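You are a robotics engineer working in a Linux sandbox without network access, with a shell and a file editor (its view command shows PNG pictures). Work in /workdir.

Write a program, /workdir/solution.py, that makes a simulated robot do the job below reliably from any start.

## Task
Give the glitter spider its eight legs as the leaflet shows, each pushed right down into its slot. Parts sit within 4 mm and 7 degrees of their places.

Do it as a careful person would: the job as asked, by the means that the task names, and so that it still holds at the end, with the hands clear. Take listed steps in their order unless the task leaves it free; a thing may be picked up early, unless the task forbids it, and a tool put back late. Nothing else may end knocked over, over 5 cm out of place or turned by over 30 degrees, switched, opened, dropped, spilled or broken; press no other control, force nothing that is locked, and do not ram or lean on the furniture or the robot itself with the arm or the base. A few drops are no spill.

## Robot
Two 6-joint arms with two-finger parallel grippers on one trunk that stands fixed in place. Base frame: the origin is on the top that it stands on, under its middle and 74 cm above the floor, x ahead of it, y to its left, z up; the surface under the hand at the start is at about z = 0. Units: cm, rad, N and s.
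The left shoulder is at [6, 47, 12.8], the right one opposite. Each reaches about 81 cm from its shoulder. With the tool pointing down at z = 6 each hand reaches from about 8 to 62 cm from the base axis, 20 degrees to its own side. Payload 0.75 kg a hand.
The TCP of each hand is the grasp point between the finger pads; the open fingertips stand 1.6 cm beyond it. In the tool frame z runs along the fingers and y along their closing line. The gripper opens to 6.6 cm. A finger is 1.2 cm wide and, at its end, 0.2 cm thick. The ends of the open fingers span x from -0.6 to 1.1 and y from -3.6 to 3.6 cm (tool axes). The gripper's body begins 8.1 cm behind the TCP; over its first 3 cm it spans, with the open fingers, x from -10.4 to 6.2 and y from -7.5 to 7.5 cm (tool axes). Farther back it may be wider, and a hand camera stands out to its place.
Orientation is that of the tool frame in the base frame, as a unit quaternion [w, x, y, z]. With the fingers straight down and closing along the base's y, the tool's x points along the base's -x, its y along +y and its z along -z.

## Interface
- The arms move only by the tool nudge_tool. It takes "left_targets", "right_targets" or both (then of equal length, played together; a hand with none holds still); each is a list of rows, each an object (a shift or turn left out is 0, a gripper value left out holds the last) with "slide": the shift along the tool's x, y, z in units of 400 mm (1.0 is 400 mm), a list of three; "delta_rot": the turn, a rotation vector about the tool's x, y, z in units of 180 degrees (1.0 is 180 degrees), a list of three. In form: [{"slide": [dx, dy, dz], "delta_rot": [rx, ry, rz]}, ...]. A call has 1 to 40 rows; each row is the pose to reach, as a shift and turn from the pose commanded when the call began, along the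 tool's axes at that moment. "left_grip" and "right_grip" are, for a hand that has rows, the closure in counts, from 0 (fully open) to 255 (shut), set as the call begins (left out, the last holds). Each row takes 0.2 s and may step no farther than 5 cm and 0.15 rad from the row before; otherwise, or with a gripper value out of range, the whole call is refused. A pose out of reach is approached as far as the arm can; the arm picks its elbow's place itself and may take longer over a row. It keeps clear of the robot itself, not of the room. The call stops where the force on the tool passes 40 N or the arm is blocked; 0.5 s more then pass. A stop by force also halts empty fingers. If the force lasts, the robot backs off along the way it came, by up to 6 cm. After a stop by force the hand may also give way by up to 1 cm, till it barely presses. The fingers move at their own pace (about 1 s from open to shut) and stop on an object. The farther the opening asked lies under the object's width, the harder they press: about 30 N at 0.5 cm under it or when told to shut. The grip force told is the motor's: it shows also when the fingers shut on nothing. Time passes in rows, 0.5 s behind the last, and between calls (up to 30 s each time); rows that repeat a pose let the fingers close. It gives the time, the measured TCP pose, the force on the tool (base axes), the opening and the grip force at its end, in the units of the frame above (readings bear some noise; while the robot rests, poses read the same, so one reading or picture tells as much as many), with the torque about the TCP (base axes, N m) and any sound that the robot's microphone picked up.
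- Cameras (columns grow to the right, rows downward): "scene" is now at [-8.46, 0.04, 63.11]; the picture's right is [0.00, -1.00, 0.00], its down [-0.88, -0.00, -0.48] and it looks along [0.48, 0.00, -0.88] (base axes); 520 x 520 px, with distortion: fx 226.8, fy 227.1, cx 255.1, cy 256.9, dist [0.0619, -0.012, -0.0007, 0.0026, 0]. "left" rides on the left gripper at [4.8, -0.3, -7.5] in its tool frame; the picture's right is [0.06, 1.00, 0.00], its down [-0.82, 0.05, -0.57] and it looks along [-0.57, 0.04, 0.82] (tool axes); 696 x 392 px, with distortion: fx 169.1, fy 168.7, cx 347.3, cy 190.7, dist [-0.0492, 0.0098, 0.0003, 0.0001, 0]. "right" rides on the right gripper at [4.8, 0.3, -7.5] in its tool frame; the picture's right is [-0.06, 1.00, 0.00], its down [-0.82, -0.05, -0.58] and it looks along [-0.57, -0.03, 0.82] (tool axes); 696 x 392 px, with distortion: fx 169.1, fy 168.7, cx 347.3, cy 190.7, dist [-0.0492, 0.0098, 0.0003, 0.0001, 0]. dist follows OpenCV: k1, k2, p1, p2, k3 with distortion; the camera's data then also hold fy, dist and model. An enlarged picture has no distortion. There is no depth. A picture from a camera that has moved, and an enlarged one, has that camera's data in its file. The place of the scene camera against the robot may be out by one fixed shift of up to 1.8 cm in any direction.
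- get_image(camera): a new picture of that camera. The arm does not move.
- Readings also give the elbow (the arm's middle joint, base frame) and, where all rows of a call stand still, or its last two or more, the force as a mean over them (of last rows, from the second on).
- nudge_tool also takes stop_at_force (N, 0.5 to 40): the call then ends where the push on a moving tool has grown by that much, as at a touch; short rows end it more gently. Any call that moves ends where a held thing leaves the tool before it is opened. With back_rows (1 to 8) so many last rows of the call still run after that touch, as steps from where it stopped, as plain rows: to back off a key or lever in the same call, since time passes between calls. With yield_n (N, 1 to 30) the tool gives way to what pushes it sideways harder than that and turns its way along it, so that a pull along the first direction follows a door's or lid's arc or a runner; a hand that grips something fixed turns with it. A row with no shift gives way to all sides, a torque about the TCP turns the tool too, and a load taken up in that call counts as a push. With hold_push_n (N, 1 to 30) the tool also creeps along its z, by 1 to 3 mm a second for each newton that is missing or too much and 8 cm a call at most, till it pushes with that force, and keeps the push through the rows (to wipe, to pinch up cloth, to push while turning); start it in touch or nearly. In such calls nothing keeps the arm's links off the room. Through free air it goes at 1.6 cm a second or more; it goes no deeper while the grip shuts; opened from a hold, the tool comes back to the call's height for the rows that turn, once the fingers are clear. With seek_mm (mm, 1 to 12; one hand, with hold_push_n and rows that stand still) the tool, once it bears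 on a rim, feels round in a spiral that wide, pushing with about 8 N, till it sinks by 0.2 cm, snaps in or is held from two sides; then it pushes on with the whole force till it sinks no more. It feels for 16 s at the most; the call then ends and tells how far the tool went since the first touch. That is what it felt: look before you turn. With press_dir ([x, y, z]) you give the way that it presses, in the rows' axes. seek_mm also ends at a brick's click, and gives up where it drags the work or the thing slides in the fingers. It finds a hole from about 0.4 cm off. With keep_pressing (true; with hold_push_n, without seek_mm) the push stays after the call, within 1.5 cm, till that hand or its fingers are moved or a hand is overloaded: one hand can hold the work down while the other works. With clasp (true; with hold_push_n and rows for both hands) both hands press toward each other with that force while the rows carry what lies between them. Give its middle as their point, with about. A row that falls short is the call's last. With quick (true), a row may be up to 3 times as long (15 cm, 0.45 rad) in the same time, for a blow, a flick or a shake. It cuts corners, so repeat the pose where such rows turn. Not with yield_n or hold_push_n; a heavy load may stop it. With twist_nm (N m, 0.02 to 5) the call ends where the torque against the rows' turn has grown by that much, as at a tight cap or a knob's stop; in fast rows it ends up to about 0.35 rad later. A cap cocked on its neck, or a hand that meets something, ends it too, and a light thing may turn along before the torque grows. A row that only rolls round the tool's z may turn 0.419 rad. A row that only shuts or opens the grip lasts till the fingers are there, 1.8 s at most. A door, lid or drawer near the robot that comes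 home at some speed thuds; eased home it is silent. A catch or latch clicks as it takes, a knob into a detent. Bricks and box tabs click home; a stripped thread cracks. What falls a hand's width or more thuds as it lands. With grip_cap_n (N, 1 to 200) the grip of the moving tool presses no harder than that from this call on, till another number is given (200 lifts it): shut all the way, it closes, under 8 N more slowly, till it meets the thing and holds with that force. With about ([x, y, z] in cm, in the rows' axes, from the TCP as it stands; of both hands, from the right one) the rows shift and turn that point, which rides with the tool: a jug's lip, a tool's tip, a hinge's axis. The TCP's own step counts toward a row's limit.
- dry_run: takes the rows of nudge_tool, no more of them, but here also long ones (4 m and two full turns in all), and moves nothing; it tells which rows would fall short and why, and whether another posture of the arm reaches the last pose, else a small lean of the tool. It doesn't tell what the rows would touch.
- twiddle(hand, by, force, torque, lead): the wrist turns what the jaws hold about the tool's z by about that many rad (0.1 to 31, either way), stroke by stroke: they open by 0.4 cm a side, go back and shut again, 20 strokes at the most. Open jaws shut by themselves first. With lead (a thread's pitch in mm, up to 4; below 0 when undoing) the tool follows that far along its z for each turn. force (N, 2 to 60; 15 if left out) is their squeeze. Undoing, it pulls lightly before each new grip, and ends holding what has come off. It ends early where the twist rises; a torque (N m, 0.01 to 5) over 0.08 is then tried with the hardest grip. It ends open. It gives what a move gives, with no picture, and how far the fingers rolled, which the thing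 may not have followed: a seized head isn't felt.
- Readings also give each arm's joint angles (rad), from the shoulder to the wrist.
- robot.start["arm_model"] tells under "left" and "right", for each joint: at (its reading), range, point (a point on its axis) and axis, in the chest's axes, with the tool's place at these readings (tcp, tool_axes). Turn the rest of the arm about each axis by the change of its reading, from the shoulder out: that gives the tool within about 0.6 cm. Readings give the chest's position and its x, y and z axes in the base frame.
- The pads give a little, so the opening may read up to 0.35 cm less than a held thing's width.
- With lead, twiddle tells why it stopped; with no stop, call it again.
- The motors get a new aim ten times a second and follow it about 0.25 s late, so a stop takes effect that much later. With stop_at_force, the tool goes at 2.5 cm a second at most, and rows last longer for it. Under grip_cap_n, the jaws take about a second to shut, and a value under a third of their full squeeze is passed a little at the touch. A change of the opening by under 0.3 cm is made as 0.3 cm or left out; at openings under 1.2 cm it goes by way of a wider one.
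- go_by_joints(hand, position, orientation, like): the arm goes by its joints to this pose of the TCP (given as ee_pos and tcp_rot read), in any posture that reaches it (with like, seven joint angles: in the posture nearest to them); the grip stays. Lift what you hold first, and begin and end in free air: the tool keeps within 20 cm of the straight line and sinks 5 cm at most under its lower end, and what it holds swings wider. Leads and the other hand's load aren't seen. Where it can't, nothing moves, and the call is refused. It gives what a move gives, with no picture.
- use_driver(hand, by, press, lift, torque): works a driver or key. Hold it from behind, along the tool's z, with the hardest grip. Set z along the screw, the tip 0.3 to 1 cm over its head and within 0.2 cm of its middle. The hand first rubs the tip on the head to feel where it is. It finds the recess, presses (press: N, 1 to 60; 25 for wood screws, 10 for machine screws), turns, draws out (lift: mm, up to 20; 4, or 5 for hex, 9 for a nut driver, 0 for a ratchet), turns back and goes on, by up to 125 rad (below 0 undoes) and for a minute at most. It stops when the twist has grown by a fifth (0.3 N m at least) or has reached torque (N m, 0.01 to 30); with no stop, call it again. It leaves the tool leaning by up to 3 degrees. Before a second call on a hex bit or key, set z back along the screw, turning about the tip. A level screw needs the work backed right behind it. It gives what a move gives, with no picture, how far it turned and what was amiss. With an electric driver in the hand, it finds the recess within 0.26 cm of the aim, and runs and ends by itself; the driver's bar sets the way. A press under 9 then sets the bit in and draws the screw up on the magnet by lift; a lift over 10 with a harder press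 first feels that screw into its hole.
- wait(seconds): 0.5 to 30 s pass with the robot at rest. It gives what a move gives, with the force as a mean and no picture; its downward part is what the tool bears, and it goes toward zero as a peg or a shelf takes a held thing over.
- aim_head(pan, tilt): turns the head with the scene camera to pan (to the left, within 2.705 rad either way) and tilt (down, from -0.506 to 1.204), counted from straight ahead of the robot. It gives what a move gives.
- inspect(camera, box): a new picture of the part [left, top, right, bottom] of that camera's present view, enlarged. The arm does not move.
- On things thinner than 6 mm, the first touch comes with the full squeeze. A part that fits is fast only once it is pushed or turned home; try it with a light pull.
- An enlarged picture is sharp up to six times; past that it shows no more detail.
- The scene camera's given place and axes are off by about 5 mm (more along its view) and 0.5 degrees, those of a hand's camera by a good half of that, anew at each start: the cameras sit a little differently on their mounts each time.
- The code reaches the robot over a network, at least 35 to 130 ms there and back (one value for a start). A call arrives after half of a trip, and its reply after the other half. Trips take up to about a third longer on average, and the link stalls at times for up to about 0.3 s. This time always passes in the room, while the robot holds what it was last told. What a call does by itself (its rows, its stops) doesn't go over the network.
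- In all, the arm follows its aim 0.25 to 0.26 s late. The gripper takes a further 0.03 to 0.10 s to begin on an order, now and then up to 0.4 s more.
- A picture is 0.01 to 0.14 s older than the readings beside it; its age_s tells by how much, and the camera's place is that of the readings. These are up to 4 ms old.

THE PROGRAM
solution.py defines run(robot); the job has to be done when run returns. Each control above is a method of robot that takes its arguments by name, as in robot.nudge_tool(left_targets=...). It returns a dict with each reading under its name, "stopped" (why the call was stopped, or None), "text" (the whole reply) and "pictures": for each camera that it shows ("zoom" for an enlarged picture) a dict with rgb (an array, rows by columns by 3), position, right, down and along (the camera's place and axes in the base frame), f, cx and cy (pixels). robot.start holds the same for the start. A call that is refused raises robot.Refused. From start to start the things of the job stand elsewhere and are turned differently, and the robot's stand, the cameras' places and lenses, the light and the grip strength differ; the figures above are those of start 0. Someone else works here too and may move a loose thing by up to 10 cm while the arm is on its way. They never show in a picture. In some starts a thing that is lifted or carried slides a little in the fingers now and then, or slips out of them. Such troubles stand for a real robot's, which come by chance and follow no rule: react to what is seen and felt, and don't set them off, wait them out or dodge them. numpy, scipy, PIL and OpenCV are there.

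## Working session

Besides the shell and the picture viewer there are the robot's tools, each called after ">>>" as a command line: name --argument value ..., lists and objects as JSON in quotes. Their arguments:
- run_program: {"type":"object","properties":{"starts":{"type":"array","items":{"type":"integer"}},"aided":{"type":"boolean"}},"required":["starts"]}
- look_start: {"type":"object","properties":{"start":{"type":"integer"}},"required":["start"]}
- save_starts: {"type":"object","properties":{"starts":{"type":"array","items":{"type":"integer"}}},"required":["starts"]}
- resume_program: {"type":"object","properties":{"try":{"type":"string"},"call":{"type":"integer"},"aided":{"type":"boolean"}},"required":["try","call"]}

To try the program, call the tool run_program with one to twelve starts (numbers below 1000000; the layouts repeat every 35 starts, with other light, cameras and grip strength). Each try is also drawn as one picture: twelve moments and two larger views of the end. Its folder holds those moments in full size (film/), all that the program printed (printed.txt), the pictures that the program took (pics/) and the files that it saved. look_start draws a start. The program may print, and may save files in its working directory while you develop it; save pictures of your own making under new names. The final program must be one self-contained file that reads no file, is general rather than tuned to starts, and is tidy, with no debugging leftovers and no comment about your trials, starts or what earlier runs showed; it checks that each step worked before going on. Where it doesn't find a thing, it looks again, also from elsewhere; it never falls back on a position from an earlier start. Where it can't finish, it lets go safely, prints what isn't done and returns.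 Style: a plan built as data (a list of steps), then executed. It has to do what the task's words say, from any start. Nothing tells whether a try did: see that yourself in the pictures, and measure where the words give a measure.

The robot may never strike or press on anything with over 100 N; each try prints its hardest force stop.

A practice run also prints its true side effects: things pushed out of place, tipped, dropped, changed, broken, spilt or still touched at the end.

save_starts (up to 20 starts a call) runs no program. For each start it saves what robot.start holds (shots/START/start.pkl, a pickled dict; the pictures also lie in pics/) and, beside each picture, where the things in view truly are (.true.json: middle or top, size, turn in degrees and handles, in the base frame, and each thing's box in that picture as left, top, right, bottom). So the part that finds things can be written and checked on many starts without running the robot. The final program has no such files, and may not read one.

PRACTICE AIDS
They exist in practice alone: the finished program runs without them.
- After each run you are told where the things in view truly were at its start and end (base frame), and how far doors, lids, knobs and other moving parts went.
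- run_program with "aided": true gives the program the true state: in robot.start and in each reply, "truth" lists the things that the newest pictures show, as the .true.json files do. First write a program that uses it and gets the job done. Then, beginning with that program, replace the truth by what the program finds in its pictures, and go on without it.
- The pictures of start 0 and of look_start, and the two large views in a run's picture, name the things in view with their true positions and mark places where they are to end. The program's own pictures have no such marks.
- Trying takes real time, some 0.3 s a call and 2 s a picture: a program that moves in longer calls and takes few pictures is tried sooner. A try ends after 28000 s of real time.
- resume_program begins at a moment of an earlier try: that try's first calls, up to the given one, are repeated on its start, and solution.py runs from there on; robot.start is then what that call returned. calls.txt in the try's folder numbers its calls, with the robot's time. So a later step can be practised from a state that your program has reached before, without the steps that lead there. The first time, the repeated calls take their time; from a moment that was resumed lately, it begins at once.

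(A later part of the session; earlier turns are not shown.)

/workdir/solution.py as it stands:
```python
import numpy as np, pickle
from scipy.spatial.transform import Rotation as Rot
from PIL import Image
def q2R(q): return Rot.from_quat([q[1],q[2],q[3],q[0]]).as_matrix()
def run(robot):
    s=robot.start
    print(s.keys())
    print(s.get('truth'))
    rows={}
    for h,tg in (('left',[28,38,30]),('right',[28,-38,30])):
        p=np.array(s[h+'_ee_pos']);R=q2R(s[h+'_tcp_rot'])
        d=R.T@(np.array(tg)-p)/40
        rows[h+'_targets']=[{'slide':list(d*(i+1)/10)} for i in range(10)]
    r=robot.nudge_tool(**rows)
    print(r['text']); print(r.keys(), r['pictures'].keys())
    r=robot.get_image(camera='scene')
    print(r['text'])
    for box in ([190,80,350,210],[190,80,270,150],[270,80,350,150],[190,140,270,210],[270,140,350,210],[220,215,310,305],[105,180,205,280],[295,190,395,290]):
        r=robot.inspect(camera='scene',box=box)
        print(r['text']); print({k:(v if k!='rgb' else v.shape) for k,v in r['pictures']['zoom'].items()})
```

View /workdir/runs/004_start0/film.png

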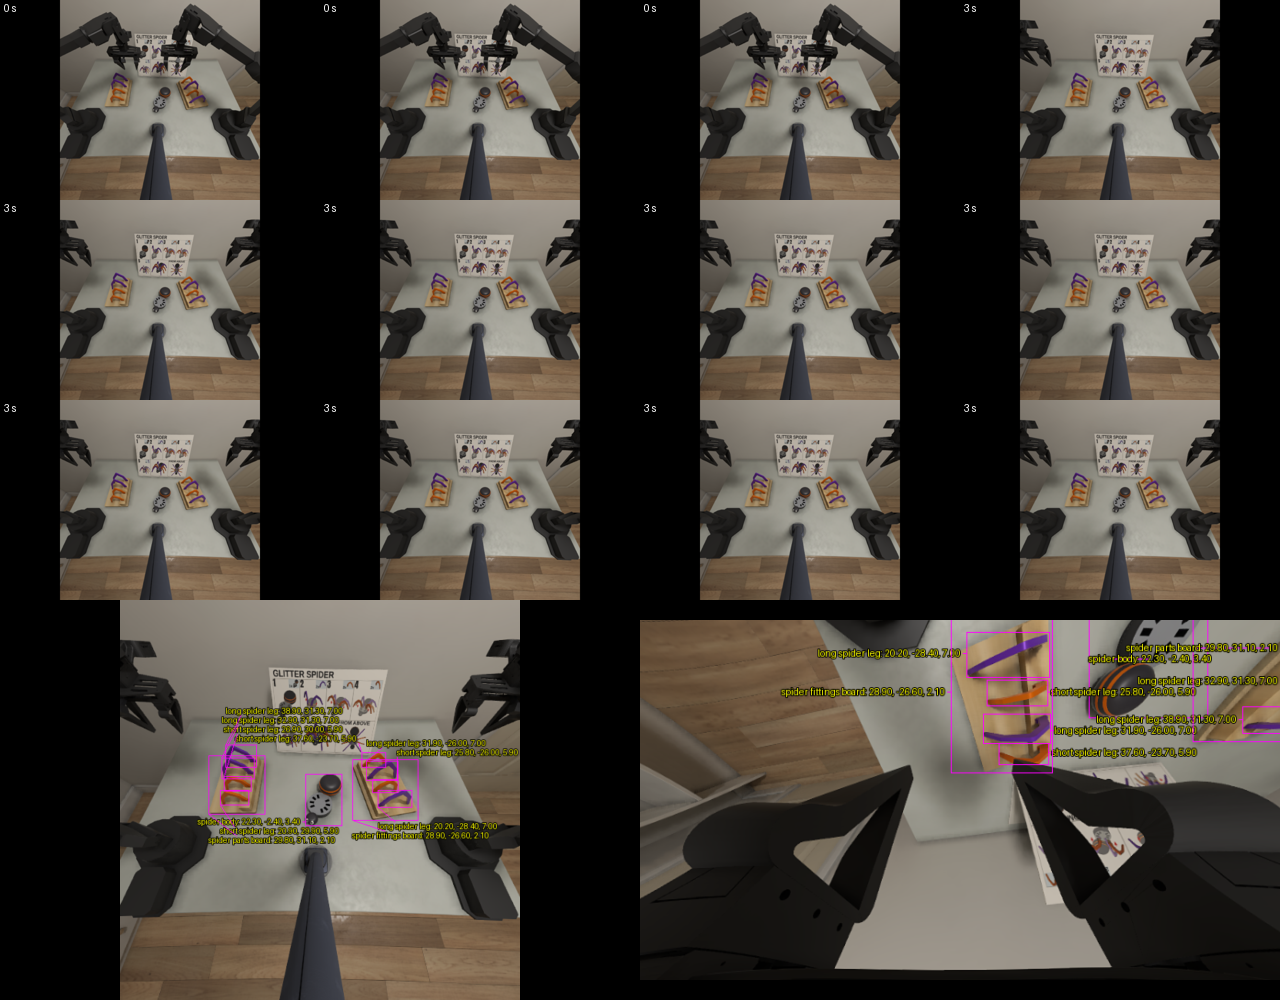

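```bash
cd /workdir; cat > dev/mont.py <<'E'
import sys
from PIL import Image
def mont(files,out,cols=2,scale=1):
    ims=[Image.open(f).convert('RGB') for f in files]
    ims=[i.resize((int(i.width*scale),int(i.height*scale)),Image.LANCZOS) for i in ims]
    w=max(i.width for i in ims);h=max(i.height for i in ims)
    rows=(len(ims)+cols-1)//cols
    M=Image.new('RGB',(w*cols,h*rows))
    for k,i in enumerate(ims): M.paste(i,(k%cols*w,k//cols*h))
    M.save(out)
if __name__=='__main__':
    mont(sys.argv[4:],sys.argv[1],int(sys.argv[2]),float(sys.argv[3]))
E
P=runs/004_start0/pics; python3 dev/mont.py /tmp/a.png 2 1.3 $P/004_zoom.png $P/005_zoom.png $P/006_zoom.png $P/007_zoom.png;  python3 dev/mont.py /tmp/b.png 2 1.3 $P/003_zoom.png $P/008_zoom.png $P/009_zoom.png $P/010_zoom.png
```

```text
(no output)
```

View /tmp/a.png

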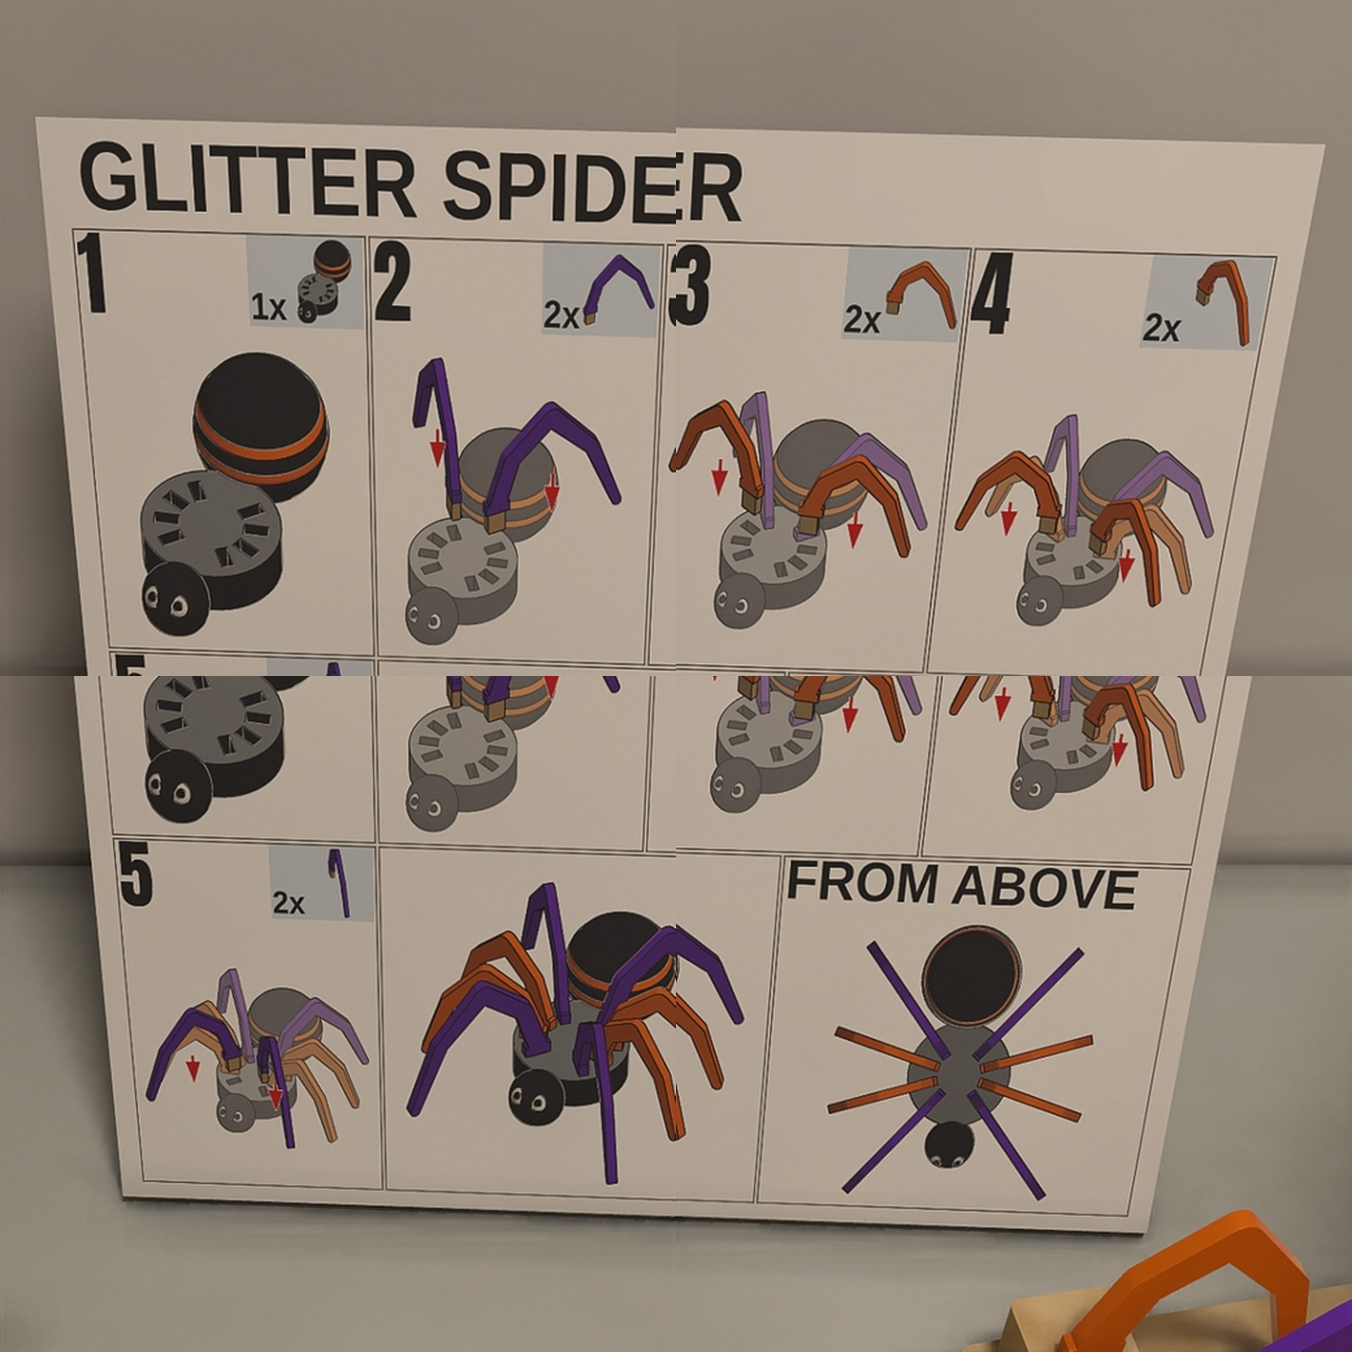

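View /tmp/b.png

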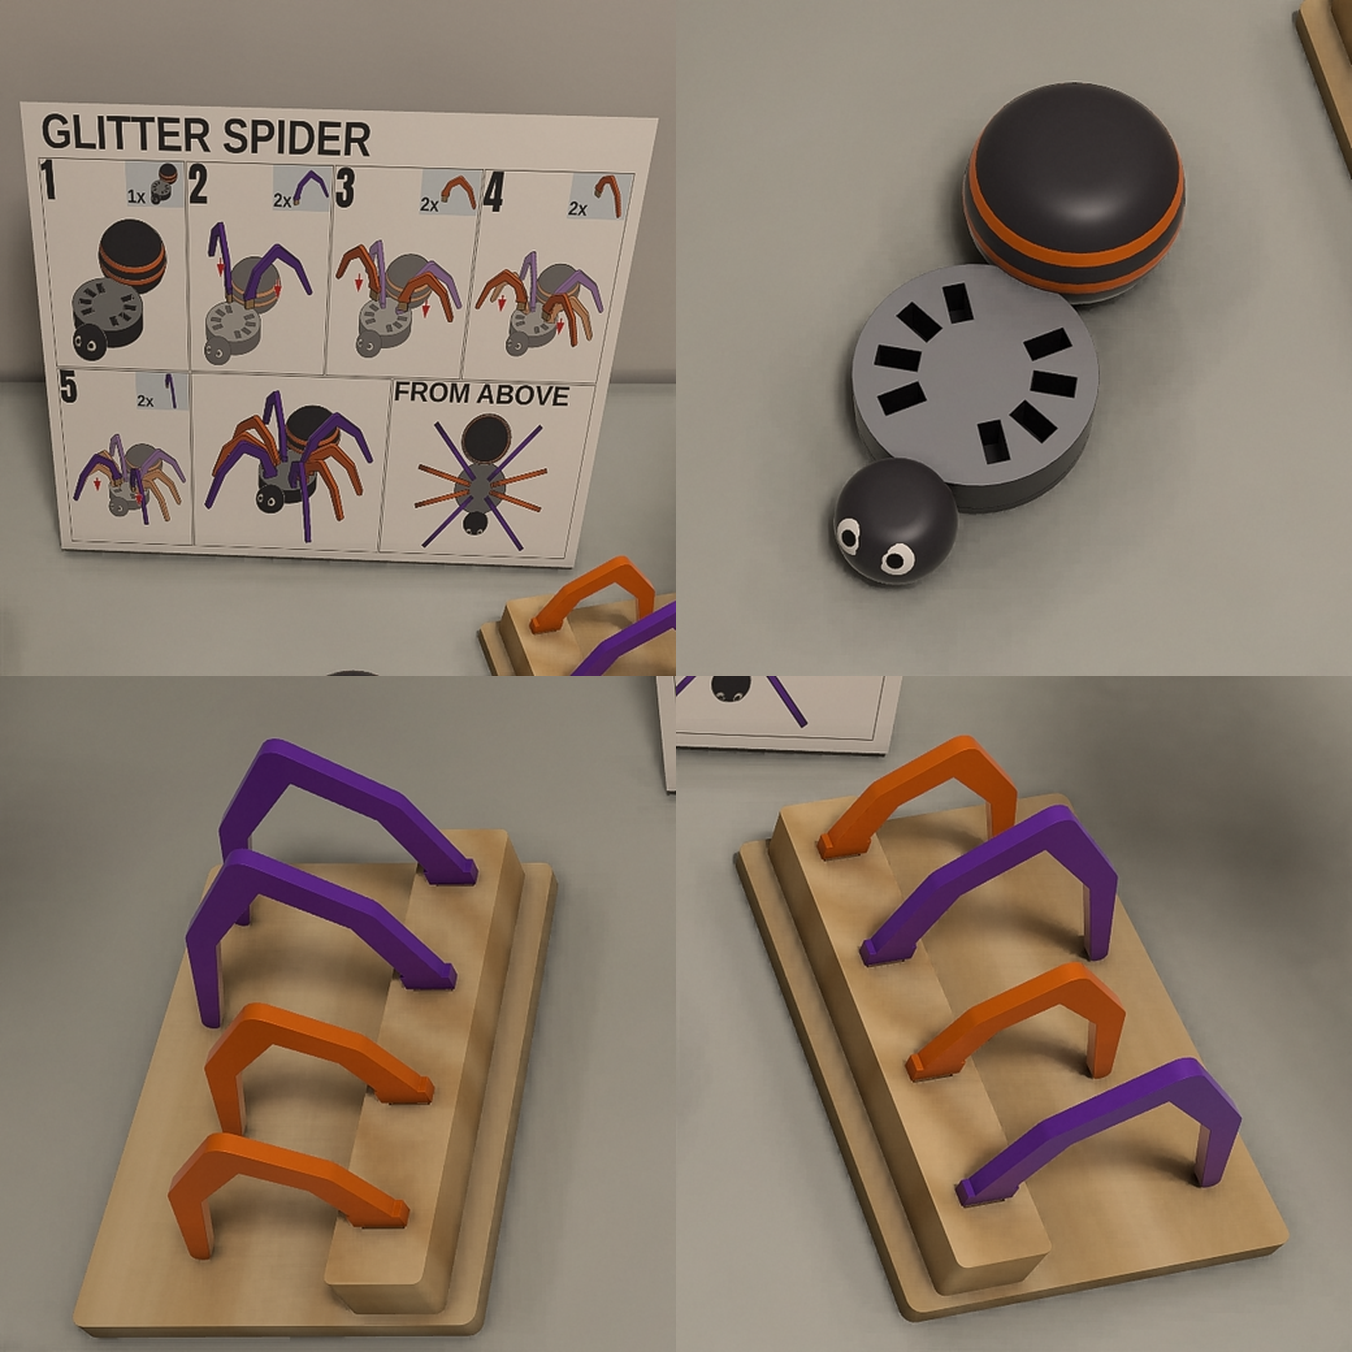

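```bash
cd /workdir
cat > dev/base.py <<'E'
import numpy as np, pickle, json
from scipy.spatial.transform import Rotation as Rot
def q2R(q): return Rot.from_quat([q[1],q[2],q[3],q[0]]).as_matrix()
def Rz(a): return Rot.from_rotvec([0,0,a]).as_matrix()
def Ry(a): return Rot.from_rotvec([0,a,0]).as_matrix()
def Rx(a): return Rot.from_rotvec([a,0,0]).as_matrix()
DOWN=np.diag([-1.,1,-1])
D=np.pi/180
class B:
    def __init__(s,robot):
        s.robot=robot; s.r=robot.start; s.log=open('log.jsonl','w'); s.n=0
    def call(s,name,**k):
        r=getattr(s.robot,name)(**k); s.n+=1
        if 'left_ee_pos' in r: s.r=r
        s.log.write(json.dumps({'n':s.n,'name':name,'args':{a:b for a,b in k.items() if 'targets' not in a},'r':{a:b for a,b in r.items() if a not in('pictures',)}},default=lambda o:np.asarray(o).tolist())+'\n'); s.log.flush()
        return r
    def pose(s,h): return np.array(s.r[h+'_ee_pos']),q2R(s.r[h+'_tcp_rot'])
    def move(s,h,p,R=None,step=3,turn=0.13,hold=1,grip=None,**k):
        p0,R0=s.pose(h)
        if R is None: R=R0
        d=R0.T@(np.array(p,float)-p0); w=Rot.from_matrix(R0.T@R).as_rotvec()
        n=int(max(1,np.ceil(np.linalg.norm(d)/step),np.ceil(np.linalg.norm(w)/turn)))
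        rows=[{'slide':list(d*min(1,(i+1)/n)/40),'delta_rot':list(w*min(1,(i+1)/n)/np.pi)} for i in range(n+hold)]
        k[h+'_targets']=rows
        if grip is not None: k[h+'_grip']=grip
        return s.call('nudge_tool',**k)
    def rel(s,h,d=(0,0,0),w=(0,0,0),n=1,hold=1,grip=None,**k):
        p0,R0=s.pose(h); d=R0.T@np.array(d,float); w=R0.T@np.array(w,float)
        k[h+'_targets']=[{'slide':list(d*min(1,(i+1)/n)/40),'delta_rot':list(w*min(1,(i+1)/n)/np.pi)} for i in range(n+hold)]
        if grip is not None: k[h+'_grip']=grip
        return s.call('nudge_tool',**k)
    def pic(s,c): return s.call('get_image',camera=c)['pictures'][c]
    def zoom(s,c,box): return s.call('inspect',camera=c,box=[int(x) for x in box])['pictures']['zoom']
def proj(c,P):
    Rc=np.array([c['right'],c['down'],c['along']]); X=(np.atleast_2d(P)-c['position'])@Rc.T
    x,y=X[:,0]/X[:,2],X[:,1]/X[:,2]
    if 'dist' in c:
        k1,k2,p1,p2,k3=c['dist']; r2=x*x+y*y; g=1+k1*r2+k2*r2*r2+k3*r2**3
        x,y=x*g+2*p1*x*y+p2*(r2+2*x*x),y*g+p1*(r2+2*y*y)+2*p2*x*y
    return np.stack([c['f']*x+c['cx'],c.get('fy',c['f'])*y+c['cy']],1)
def boxof(c,P,pad=8):
    u=proj(c,P); H,W=c['rgb'].shape[:2]
    return [max(0,u[:,0].min()-pad),max(0,u[:,1].min()-pad),min(W,u[:,0].max()+pad),min(H,u[:,1].max()+pad)]
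def cube(c,r): return np.array(c)+np.array([[x,y,z] for x in(-1,1) for y in(-1,1) for z in (-1,1)])*r
E
cat > dev/e1.py <<'E'
def run(robot):
    b=B(robot)
    T=np.array([21.6,-3.8,3.])
    b.move('left',[28,38,30],DOWN)
    # thorax views
    for yaw,off,z in ((0,(2,0),14),(60,(0,0),11),(-60,(3,-3),11),(0,(9,0),12),(120,(0,2),12),(0,(-3,0),13)):
        b.move('right',[T[0]+off[0],T[1]+off[1],z],Rz(yaw*D)@DOWN)
        c=b.pic('right')
        b.zoom('right',boxof(c,cube(T,np.array([4,4,0.])),4))
    b.move('right',[25,-10,25],DOWN)
    # legs on the left board seen from the near side, by the left hand
    b.move('right',[28,-25,30],DOWN)
    b.move('left',[20,27,25],DOWN)
    for p,pitch in (([17,29,17],0),([15,28,15],-15),([15,24,15],-15)):
        b.move('left',p,Ry(pitch*D)@DOWN)
        c=b.pic('left')
        b.zoom('left',boxof(c,cube([20.9,29.9,6],np.array([0.4,5.1,4.6])),10))
    b.move('left',[20,27,28],DOWN)
    b.move('right',[15,-28,28],DOWN)
    for p,pitch in (([15,-29,18],0),([13,-29,16],-15),([13,-25,16],-15)):
        b.move('right',p,Rz(11*D)@Ry(pitch*D)@DOWN)
        c=b.pic('right')
        b.zoom('right',boxof(c,cube([20.2,-28.4,7],np.array([1,6.3,5.8])),10))
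    b.move('right',[20,-28,28],DOWN)
    # gripper views
    b.move('right',[28,-8,25],DOWN,grip=190)
    b.move('left',[28,12,25],Rz(-90*D)@Ry(-45*D)@DOWN)
    c=b.pic('left'); b.zoom('left',boxof(c,cube([28,-8,29],np.array([6,0,6])),10))
    b.move('right',[28,-8,25],Rz(90*D)@DOWN)
    c=b.pic('left'); b.zoom('left',boxof(c,cube([28,-8,29],np.array([6,0,6])),10))
    print(b.r['text'])
E
cat dev/base.py dev/e1.py > solution.py
cat > dev/reach.py <<'E'
import json,numpy as np
for s in range(35):
    t=json.load(open(f'shots/{s}/pics/000_scene.true.json'))['things']
    b=[x for x in t if 'body' in x['name']][0]
    a=np.radians(b['yaw']-90); hd=np.array([np.cos(a),np.sin(a)])
    o=f"{s:2d} body dist L {np.hypot(b['centre'][0]-6,b['centre'][1]-47):.0f} R {np.hypot(b['centre'][0]-6,b['centre'][1]+47):.0f} |"
    for x in t:
        if 'leg' in x['name']:
            a=np.radians(x['yaw']); u=np.array([np.cos(a),np.sin(a)]); g=np.array(x['centre'][:2])-u*(x['size'][0]/2-2.3)
            sh=np.array([6,47*np.sign(g[1])]); v=g-sh
            o+=f" {np.linalg.norm(v):.0f}/{(x['yaw']-np.degrees(np.arctan2(v[1],v[0]))+180)%360-180:4.0f}"
    print(o)
E
python3 dev/reach.py
```

```text
 0 body dist L 52 R 47 | 26/-138 31/-130 35/-124 41/-119 25/ 144 29/ 134 33/ 127 38/ 122
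 1 body dist L 55 R 60 | 35/-166 37/-157 40/-149 44/-142 27/ 143 31/ 134 35/ 128 40/ 122
 2 body dist L 55 R 52 | 30/-154 33/-145 37/-137 41/-131 31/ 145 35/ 137 39/ 130 44/ 125
 3 body dist L 60 R 44 | 21/-128 26/-120 31/-114 37/-110 35/ 159 38/ 150 41/ 143 45/ 137
 4 body dist L 53 R 48 | 31/-154 34/-144 37/-137 42/-131 24/ 144 28/ 134 32/ 127 37/ 121
 5 body dist L 60 R 47 | 24/-112 30/-108 36/-105 42/-103 32/ 154 35/ 145 39/ 138 43/ 132
 6 body dist L 47 R 52 | 29/-142 33/-134 37/-127 42/-122 27/ 148 31/ 139 35/ 131 40/ 125
 7 body dist L 67 R 50 | 26/-136 30/-128 35/-122 41/-117 32/ 117 38/ 113 43/ 110 49/ 108
 8 body dist L 51 R 59 | 31/-158 33/-148 37/-140 41/-134 27/ 160 30/ 149 33/ 140 38/ 133
 9 body dist L 50 R 46 | 27/-165 30/-153 33/-144 37/-136 29/-179 29/ 169 31/ 158 34/ 149
10 body dist L 59 R 47 | 20/-122 25/-115 31/-110 36/-107 24/ 128 29/ 121 35/ 116 40/ 112
11 body dist L 49 R 51 | 31/-168 32/-158 35/-149 39/-141 26/ 152 29/ 142 33/ 134 38/ 127
12 body dist L 49 R 54 | 27/-114 32/-110 38/-107 44/-105 30/ 155 33/ 145 37/ 138 41/ 131
13 body dist L 52 R 51 | 32/-144 36/-136 40/-130 45/-125 27/ 132 32/ 125 37/ 119 42/ 115
14 body dist L 64 R 49 | 21/-108 26/-104 32/-101 38/-100 38/ 151 41/ 144 45/ 138 49/ 133
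15 body dist L 56 R 57 | 30/-137 35/-130 39/-124 45/-120 28/ 124 33/ 118 39/ 114 44/ 111
16 body dist L 60 R 54 | 27/-125 32/-119 37/-114 43/-111 28/ 122 34/ 117 39/ 113 45/ 110
17 body dist L 50 R 47 | 22/-148 26/-137 30/-128 35/-122 25/ 162 27/ 150 31/ 140 35/ 133
18 body dist L 60 R 47 | 24/-144 28/-134 33/-127 38/-121 36/ 176 37/ 166 39/ 158 42/ 150
19 body dist L 57 R 49 | 30/-147 34/-138 38/-132 43/-126 33/ 144 37/ 136 41/ 130 46/ 125
20 body dist L 56 R 53 | 27/-150 30/-141 34/-133 39/-127 26/ 149 29/ 139 34/ 131 38/ 125
21 body dist L 42 R 60 | 30/-123 36/-117 41/-114 47/-111 25/ 126 31/ 119 36/ 114 41/ 111
22 body dist L 60 R 52 | 30/-146 34/-138 38/-131 43/-126 34/ 140 38/ 133 43/ 127 48/ 123
23 body dist L 57 R 45 | 24/-163 27/-151 30/-141 34/-133 23/ 145 27/ 134 32/ 127 37/ 121
24 body dist L 46 R 51 | 30/-178 31/-167 33/-157 36/-148 23/ 159 26/ 147 30/ 137 34/ 130
25 body dist L 66 R 48 | 27/-133 32/-126 37/-121 42/-116 37/ 150 41/ 142 45/ 136 49/ 131
26 body dist L 55 R 46 | 26/-122 32/-116 37/-112 43/-109 36/ 150 40/ 143 44/ 136 48/ 131
27 body dist L 58 R 51 | 24/-142 28/-133 32/-125 38/-120 28/ 152 31/ 142 35/ 134 39/ 128
28 body dist L 54 R 47 | 25/-160 28/-148 31/-139 35/-131 28/ 157 31/ 147 35/ 138 39/ 132
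29 body dist L 60 R 54 | 25/-124 30/-118 36/-113 41/-110 28/ 115 34/ 111 39/ 108 45/ 106
30 body dist L 46 R 53 | 24/-149 28/-139 32/-131 37/-125 23/ 146 27/ 136 31/ 128 36/ 122
31 body dist L 50 R 48 | 31/-168 33/-157 35/-148 39/-141 22/ 136 27/ 127 32/ 120 37/ 116
32 body dist L 49 R 51 | 26/-166 28/-154 31/-144 35/-136 28/ 177 29/ 165 31/ 155 34/ 146
33 body dist L 48 R 53 | 23/-124 29/-117 34/-112 40/-109 25/ 145 29/ 136 33/ 128 38/ 123
34 body dist L 60 R 51 | 25/-129 30/-122 35/-117 41/-113 34/ 146 38/ 138 42/ 132 47/ 127
```

>>> run_program --starts '[0]'

```text
start 0: the program ran to its end; ended at 53 s after 50 calls; force stops 0; side effects: none; picture: runs/005_start0/film.png
truly, at the start (base frame, cm): spider body middle [22.3, -2.4, 3.4], turned -117.0 degrees; long spider leg middle [20.2, -28.4, 7.0], turned -79.0 degrees; short spider leg middle [25.8, -26.0, 5.9], turned -79.0 degrees; long spider leg middle [31.9, -26.0, 7.0], turned -79.0 degrees; short spider leg middle [37.6, -23.7, 5.9], turned -79.0 degrees; short spider leg middle [20.9, 29.9, 5.9], turned 91.0 degrees; short spider leg middle [26.9, 30.0, 5.9], turned 91.0 degrees; long spider leg middle [32.9, 31.3, 7.0], turned 91.0 degrees; long spider leg middle [38.9, 31.3, 7.0], turned 91.0 degrees; spider parts board middle [29.8, 31.1, 2.1], turned -89.0 degrees; spider fittings board middle [28.9, -26.6, 2.1], turned -79.0 degrees; spider leaflet middle [56.5, -3.6, 13.3], turned -93.0 degrees
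truly, at the end (base frame, cm): spider body middle [22.3, -2.4, 3.4], turned -117.0 degrees; long spider leg middle [20.2, -28.4, 7.0], turned -79.0 degrees; short spider leg middle [25.8, -26.0, 5.9], turned -79.0 degrees; long spider leg middle [31.9, -26.0, 7.0], turned -79.0 degrees; short spider leg middle [37.6, -23.7, 5.9], turned -79.0 degrees; short spider leg middle [20.9, 29.9, 5.9], turned 91.0 degrees; short spider leg middle [26.9, 30.0, 5.9], turned 91.0 degrees; long spider leg middle [32.9, 31.3, 7.0], turned 91.0 degrees; long spider leg middle [38.9, 31.3, 7.0], turned 91.0 degrees; spider parts board middle [29.8, 31.1, 2.1], turned -89.0 degrees; spider fittings board middle [28.9, -26.6, 2.1], turned -79.0 degrees; spider leaflet middle [56.5, -3.6, 13.3], turned -93.0 degrees
clock: 52.4
left_ee_pos: [27.78, 12.04, 24.8]
left_tcp_rot: [0.266, 0.653, 0.656, -0.271]
left_wrist_force: [-2.2, 0.9, -0.9]
left_moment: [0.04, -0.03, 0.06]
left_width: 6.59
left_gripper_force: 0.0
left_joint angles: [0.764, -0.176, 0.0, 1.894, 0.675, 0.949, -1.072]
left_elbow: [6.39, 46.61, 43.39]
right_ee_pos: [27.89, -7.54, 24.75]
right_tcp_rot: [-0.002, -0.702, 0.712, -0.002]
right_wrist_force: [1.5, 4.4, 1.8]
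right_moment: [-0.06, -0.03, -0.07]
right_width: 1.68
right_gripper_force: 0.0
right_joint angles: [1.066, 0.347, 0.0, 1.03, -0.003, 1.772, -0.492]
right_elbow: [13.69, -33.1, 38.99]
right joints allow a turn about the tool's z of: [3.491, -2.443]
chest position: [-0.0, 0.0, 12.79]
chest axes: [[1.0, 0.0, 0.0], [0.0, 1.0, 0.0], [0.0, 0.0, 1.0]]
head pan, tilt: [0.005, 1.072]
```

```bash
cd /workdir; P=runs/005_start0/pics; ls $P/*.png | tr '\n' ' '; python3 dev/mont.py /tmp/a.png 2 1 $(ls $P/*_right.png $P/*_zoom.png | sort | sed -n 2,9p)
```

```text
runs/005_start0/pics/000_left.png runs/005_start0/pics/000_right.png runs/005_start0/pics/000_scene.png runs/005_start0/pics/003_right.png runs/005_start0/pics/004_zoom.png runs/005_start0/pics/007_right.png runs/005_start0/pics/008_zoom.png runs/005_start0/pics/010_right.png runs/005_start0/pics/011_zoom.png runs/005_start0/pics/014_right.png runs/005_start0/pics/015_zoom.png runs/005_start0/pics/017_right.png runs/005_start0/pics/018_zoom.png runs/005_start0/pics/021_right.png runs/005_start0/pics/022_zoom.png runs/005_start0/pics/028_left.png runs/005_start0/pics/029_zoom.png runs/005_start0/pics/031_left.png runs/005_start0/pics/032_zoom.png runs/005_start0/pics/034_left.png runs/005_start0/pics/035_zoom.png runs/005_start0/pics/040_right.png runs/005_start0/pics/041_zoom.png runs/005_start0/pics/043_right.png runs/005_start0/pics/044_zoom.png runs/005_start0/pics/047_right.png runs/005_start0/pics/048_zoom.png runs/005_start0/pics/053_left.png runs/005_start0/pics/054_zoom.png runs/005_start0/pics/056_left.png runs/005_start0/pics/057_zoom.png 
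```

View /tmp/a.png

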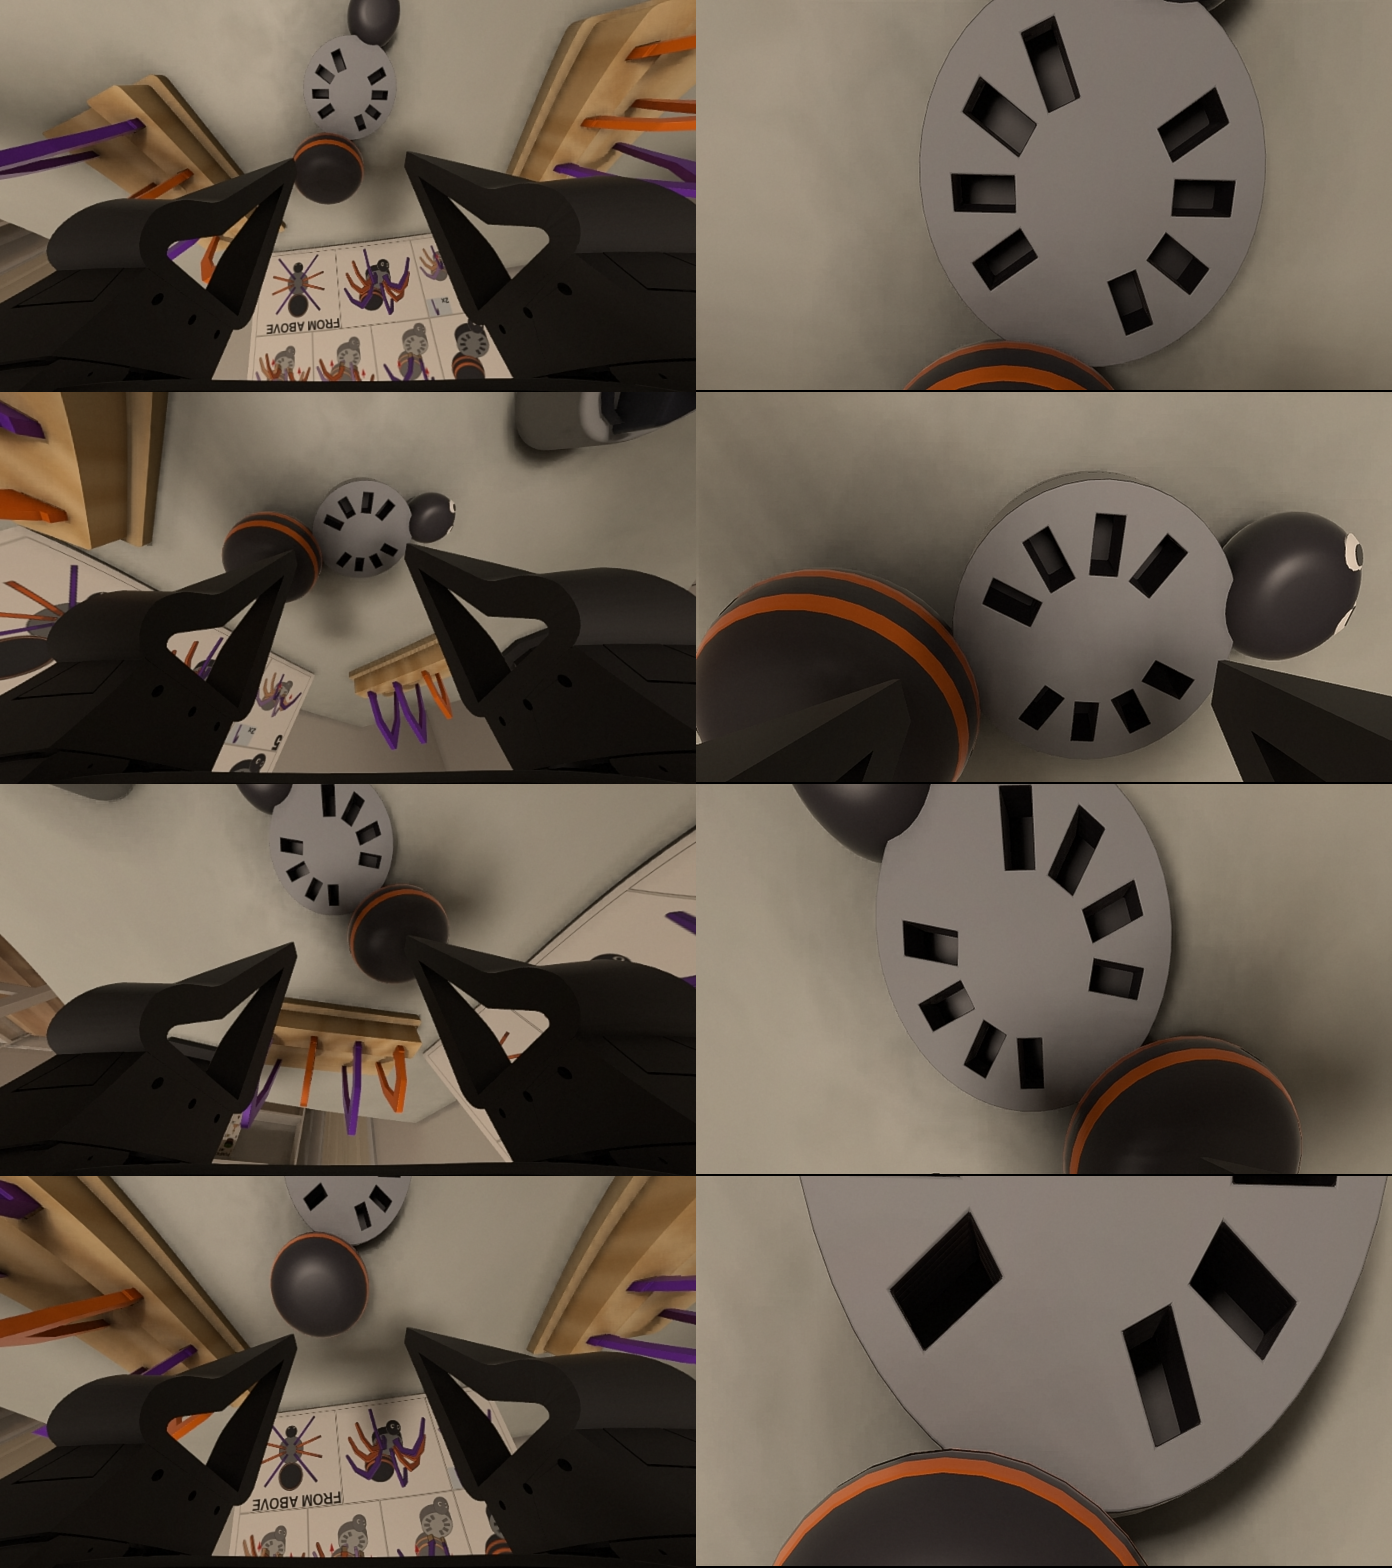

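```bash
cd /workdir; P=runs/005_start0/pics; python3 dev/mont.py /tmp/a.png 2 1 $P/031_left.png $P/032_zoom.png $P/043_right.png $P/044_zoom.png $P/053_left.png $P/054_zoom.png $P/056_left.png $P/057_zoom.png; cat runs/005_start0/calls.txt | head -30 | tr '\n' ';'; ls runs/005_start0
```

```text
1 2.4 s nudge_tool;2 4.4 s nudge_tool;3 4.5 s get_image;4 4.5 s inspect;5 7.1 s nudge_tool;6 7.2 s get_image;7 7.3 s inspect;8 11.3 s nudge_tool;9 11.3 s get_image;10 11.4 s inspect;11 13.8 s nudge_tool;12 13.9 s get_image;13 14.0 s inspect;14 18.1 s nudge_tool;15 18.2 s get_image;16 18.3 s inspect;17 22.5 s nudge_tool;18 22.6 s get_image;19 22.7 s inspect;20 24.4 s nudge_tool;21 26.6 s nudge_tool;22 28.4 s nudge_tool;23 29.8 s nudge_tool;24 29.9 s get_image;25 30.0 s inspect;26 31.4 s nudge_tool;27 31.4 s get_image;28 31.5 s inspect;29 32.7 s nudge_tool;30 32.8 s get_image;calls.txt
film
film.png
log.jsonl
pics
printed.txt
solution.py
```

View /tmp/a.png

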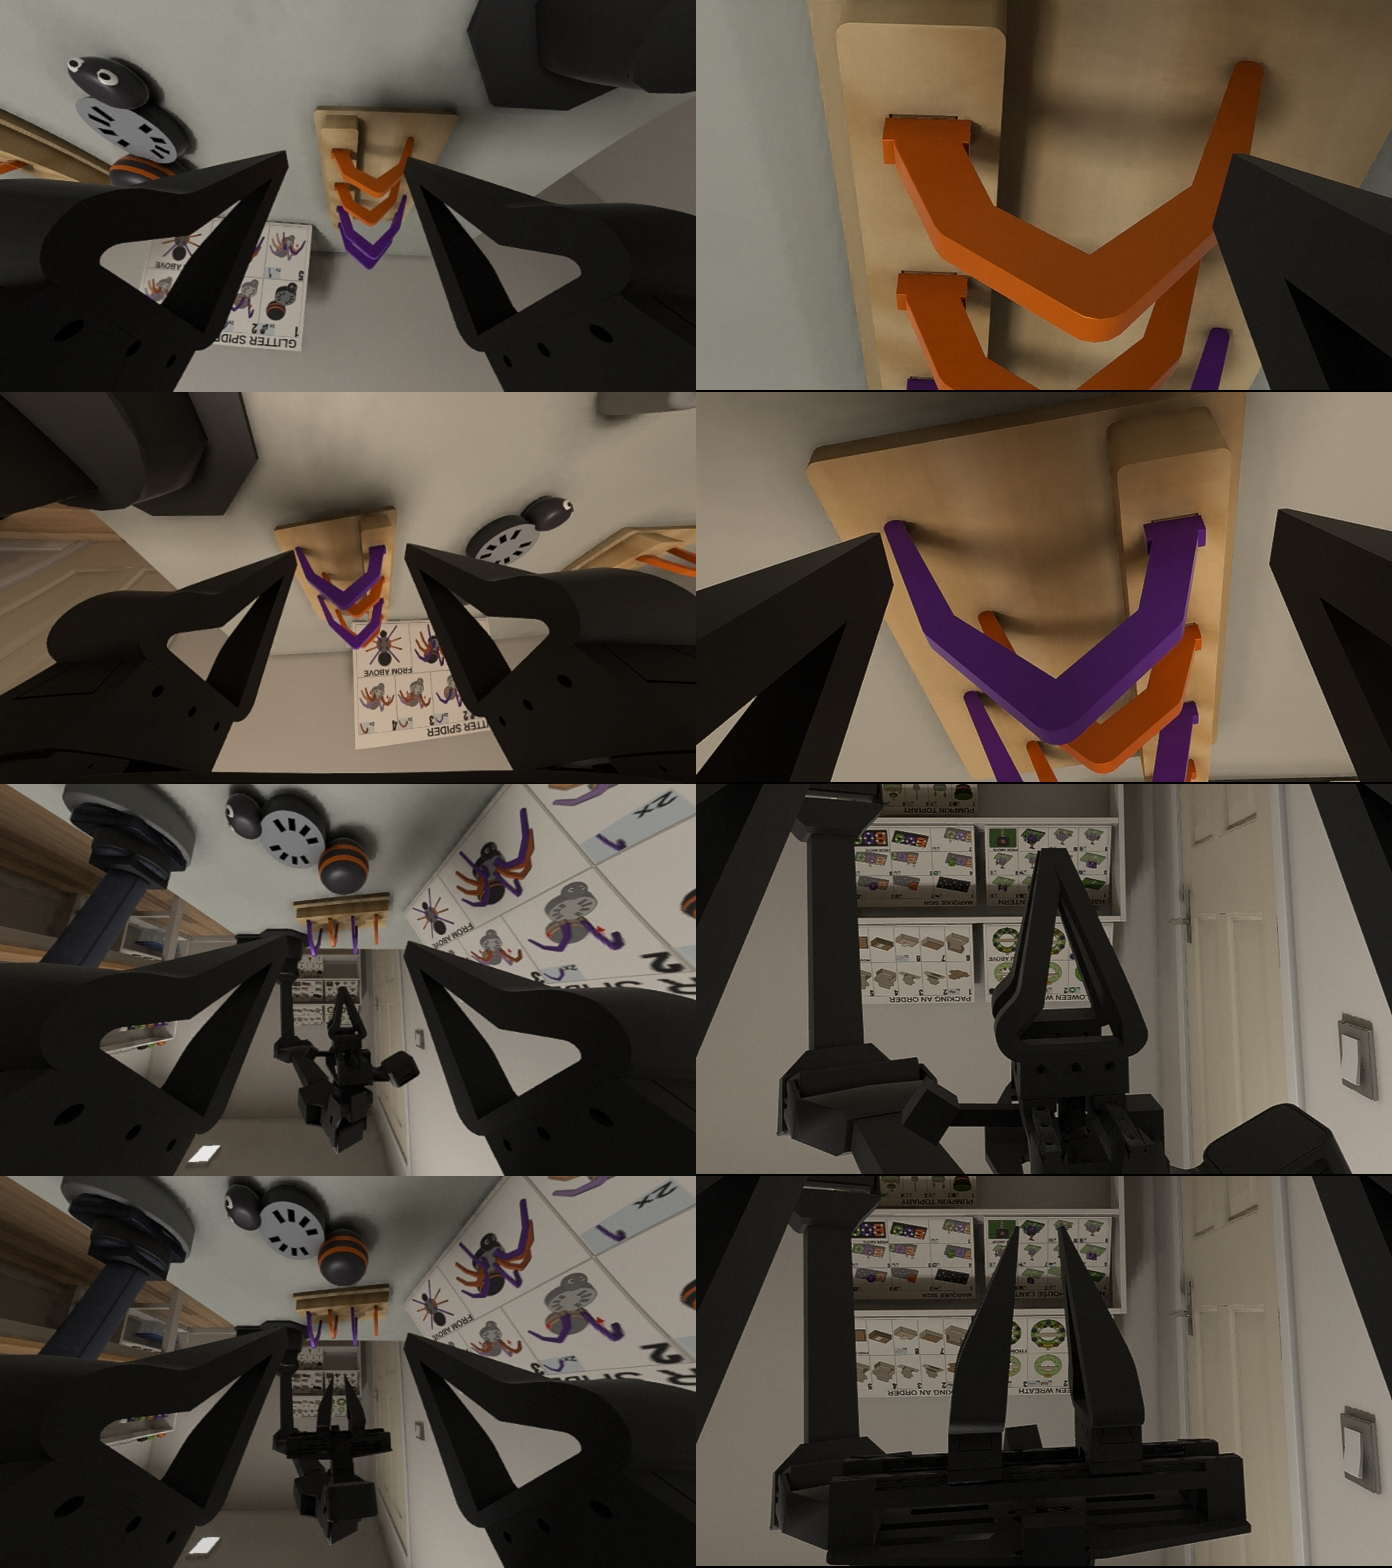

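```bash
cd /workdir; cat > dev/util.py <<'E'
import numpy as np, json, cv2, glob
from PIL import Image
def load(path):
    path=path.replace('.png','')
    c=json.load(open(path+'.json'))
    for k in ('position','right','down','along','dist'):
        if k in c: c[k]=np.array(c[k],float)
    c['rgb']=np.array(Image.open(path+'.png').convert('RGB'))
    return c
def backproj(c,uv,z):
    uv=np.atleast_2d(uv).astype(float)
    x=(uv[:,0]-c['cx'])/c['f']; y=(uv[:,1]-c['cy'])/c.get('fy',c['f'])
    d=x[:,None]*c['right']+y[:,None]*c['down']+c['along']
    return c['position']+d*((z-c['position'][2])/d[:,2])[:,None]
E
cat > dev/a1.py <<'E'
from util import *
c=load('runs/004_start0/pics/008_zoom')
g=c['rgb'].astype(float).mean(2)
m=(g<60).astype(np.uint8)
n,l,st,ce=cv2.connectedComponentsWithStats(m)
P=[]
for i in range(1,n):
    if 200<st[i,4]<900:
        ys,xs=np.nonzero(l==i); w=backproj(c,np.c_[xs,ys],3.0)[:,:2]
        r=cv2.minAreaRect(w.astype(np.float32)); print(st[i],np.round(w.mean(0),2),np.round(r[1],2),round(r[2],1)); P.append(w.mean(0))
P=np.array(P); C=P.mean(0); print(C,np.linalg.norm(P-C,axis=1),np.sort(np.degrees(np.arctan2(*(P-C).T[::-1]))))
print(backproj(c,np.array([[852-676,375],[1099-676,375],[965-676,200],[1186-676,200],[835-676,520],[958-676,520]])/1.3,3.0))
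E
PYTHONPATH=dev python3 dev/a1.py
```

```text
Traceback (most recent call last):
  File "/workdir/dev/a1.py", line 1, in <module>
    from util import *
  File "/workdir/dev/util.py", line 1, in <module>
    import numpy as np, json, cv2, glob
ModuleNotFoundError: No module named 'cv2'
```

```bash
cd /workdir; echo $PYTHONPATH; python3 dev/a1.py
```

```text
[504   0  16  50 243] [ 38.78 -17.4 ] [3.54 0.36] 8.9
[205 218  24  31 507] [24.89 -0.5 ] [1.72 0.91] 13.1
[303 225  42  17 206] [24.83 -5.99] [0.49 2.23] 14.2
[170 232  35  31 510] [24.03  1.04] [1.72 0.9 ] 45.5
[267 252  38  26 529] [23.05 -4.07] [0.92 1.72] 23.0
[153 265  36  21 535] [22.4   1.87] [1.74 0.91] 79.7
[272 285  37  21 546] [21.29 -4.26] [1.74 0.91] 79.7
[155 294  38  26 551] [20.63  1.69] [0.91 1.72] 23.0
[257 308  36  33 564] [19.67 -3.42] [1.74 0.9 ] 45.7
[232 323  25  34 580] [18.8  -1.88] [1.74 0.92] 12.6
[117 395  60  58 400] [13.88  3.41] [3.92 1.21] 44.2
[22.93205776 -2.68153095] [21.6320914   2.93336444  3.81627459  3.88244348  1.38956063  4.58669448
  2.2777724   4.93756591  3.34317532  4.21205137 10.90969193] [-167.28799716 -136.30553244  -84.95677206  -60.11258914  -42.89006841
   48.05310389   73.63738899   96.67347634  117.74311864  146.08081778
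  168.99027705]
[[ 21.62252053   3.64141842   3.        ]
 [ 21.66618253  -6.06124838   3.        ]
 [ 29.77110269  -0.81689669   3.        ]
 [ 29.81243274 -10.00135349   3.        ]
 [ 15.53074007   4.10205687   3.        ]
 [ 15.55153866  -0.51985154   3.        ]]
```

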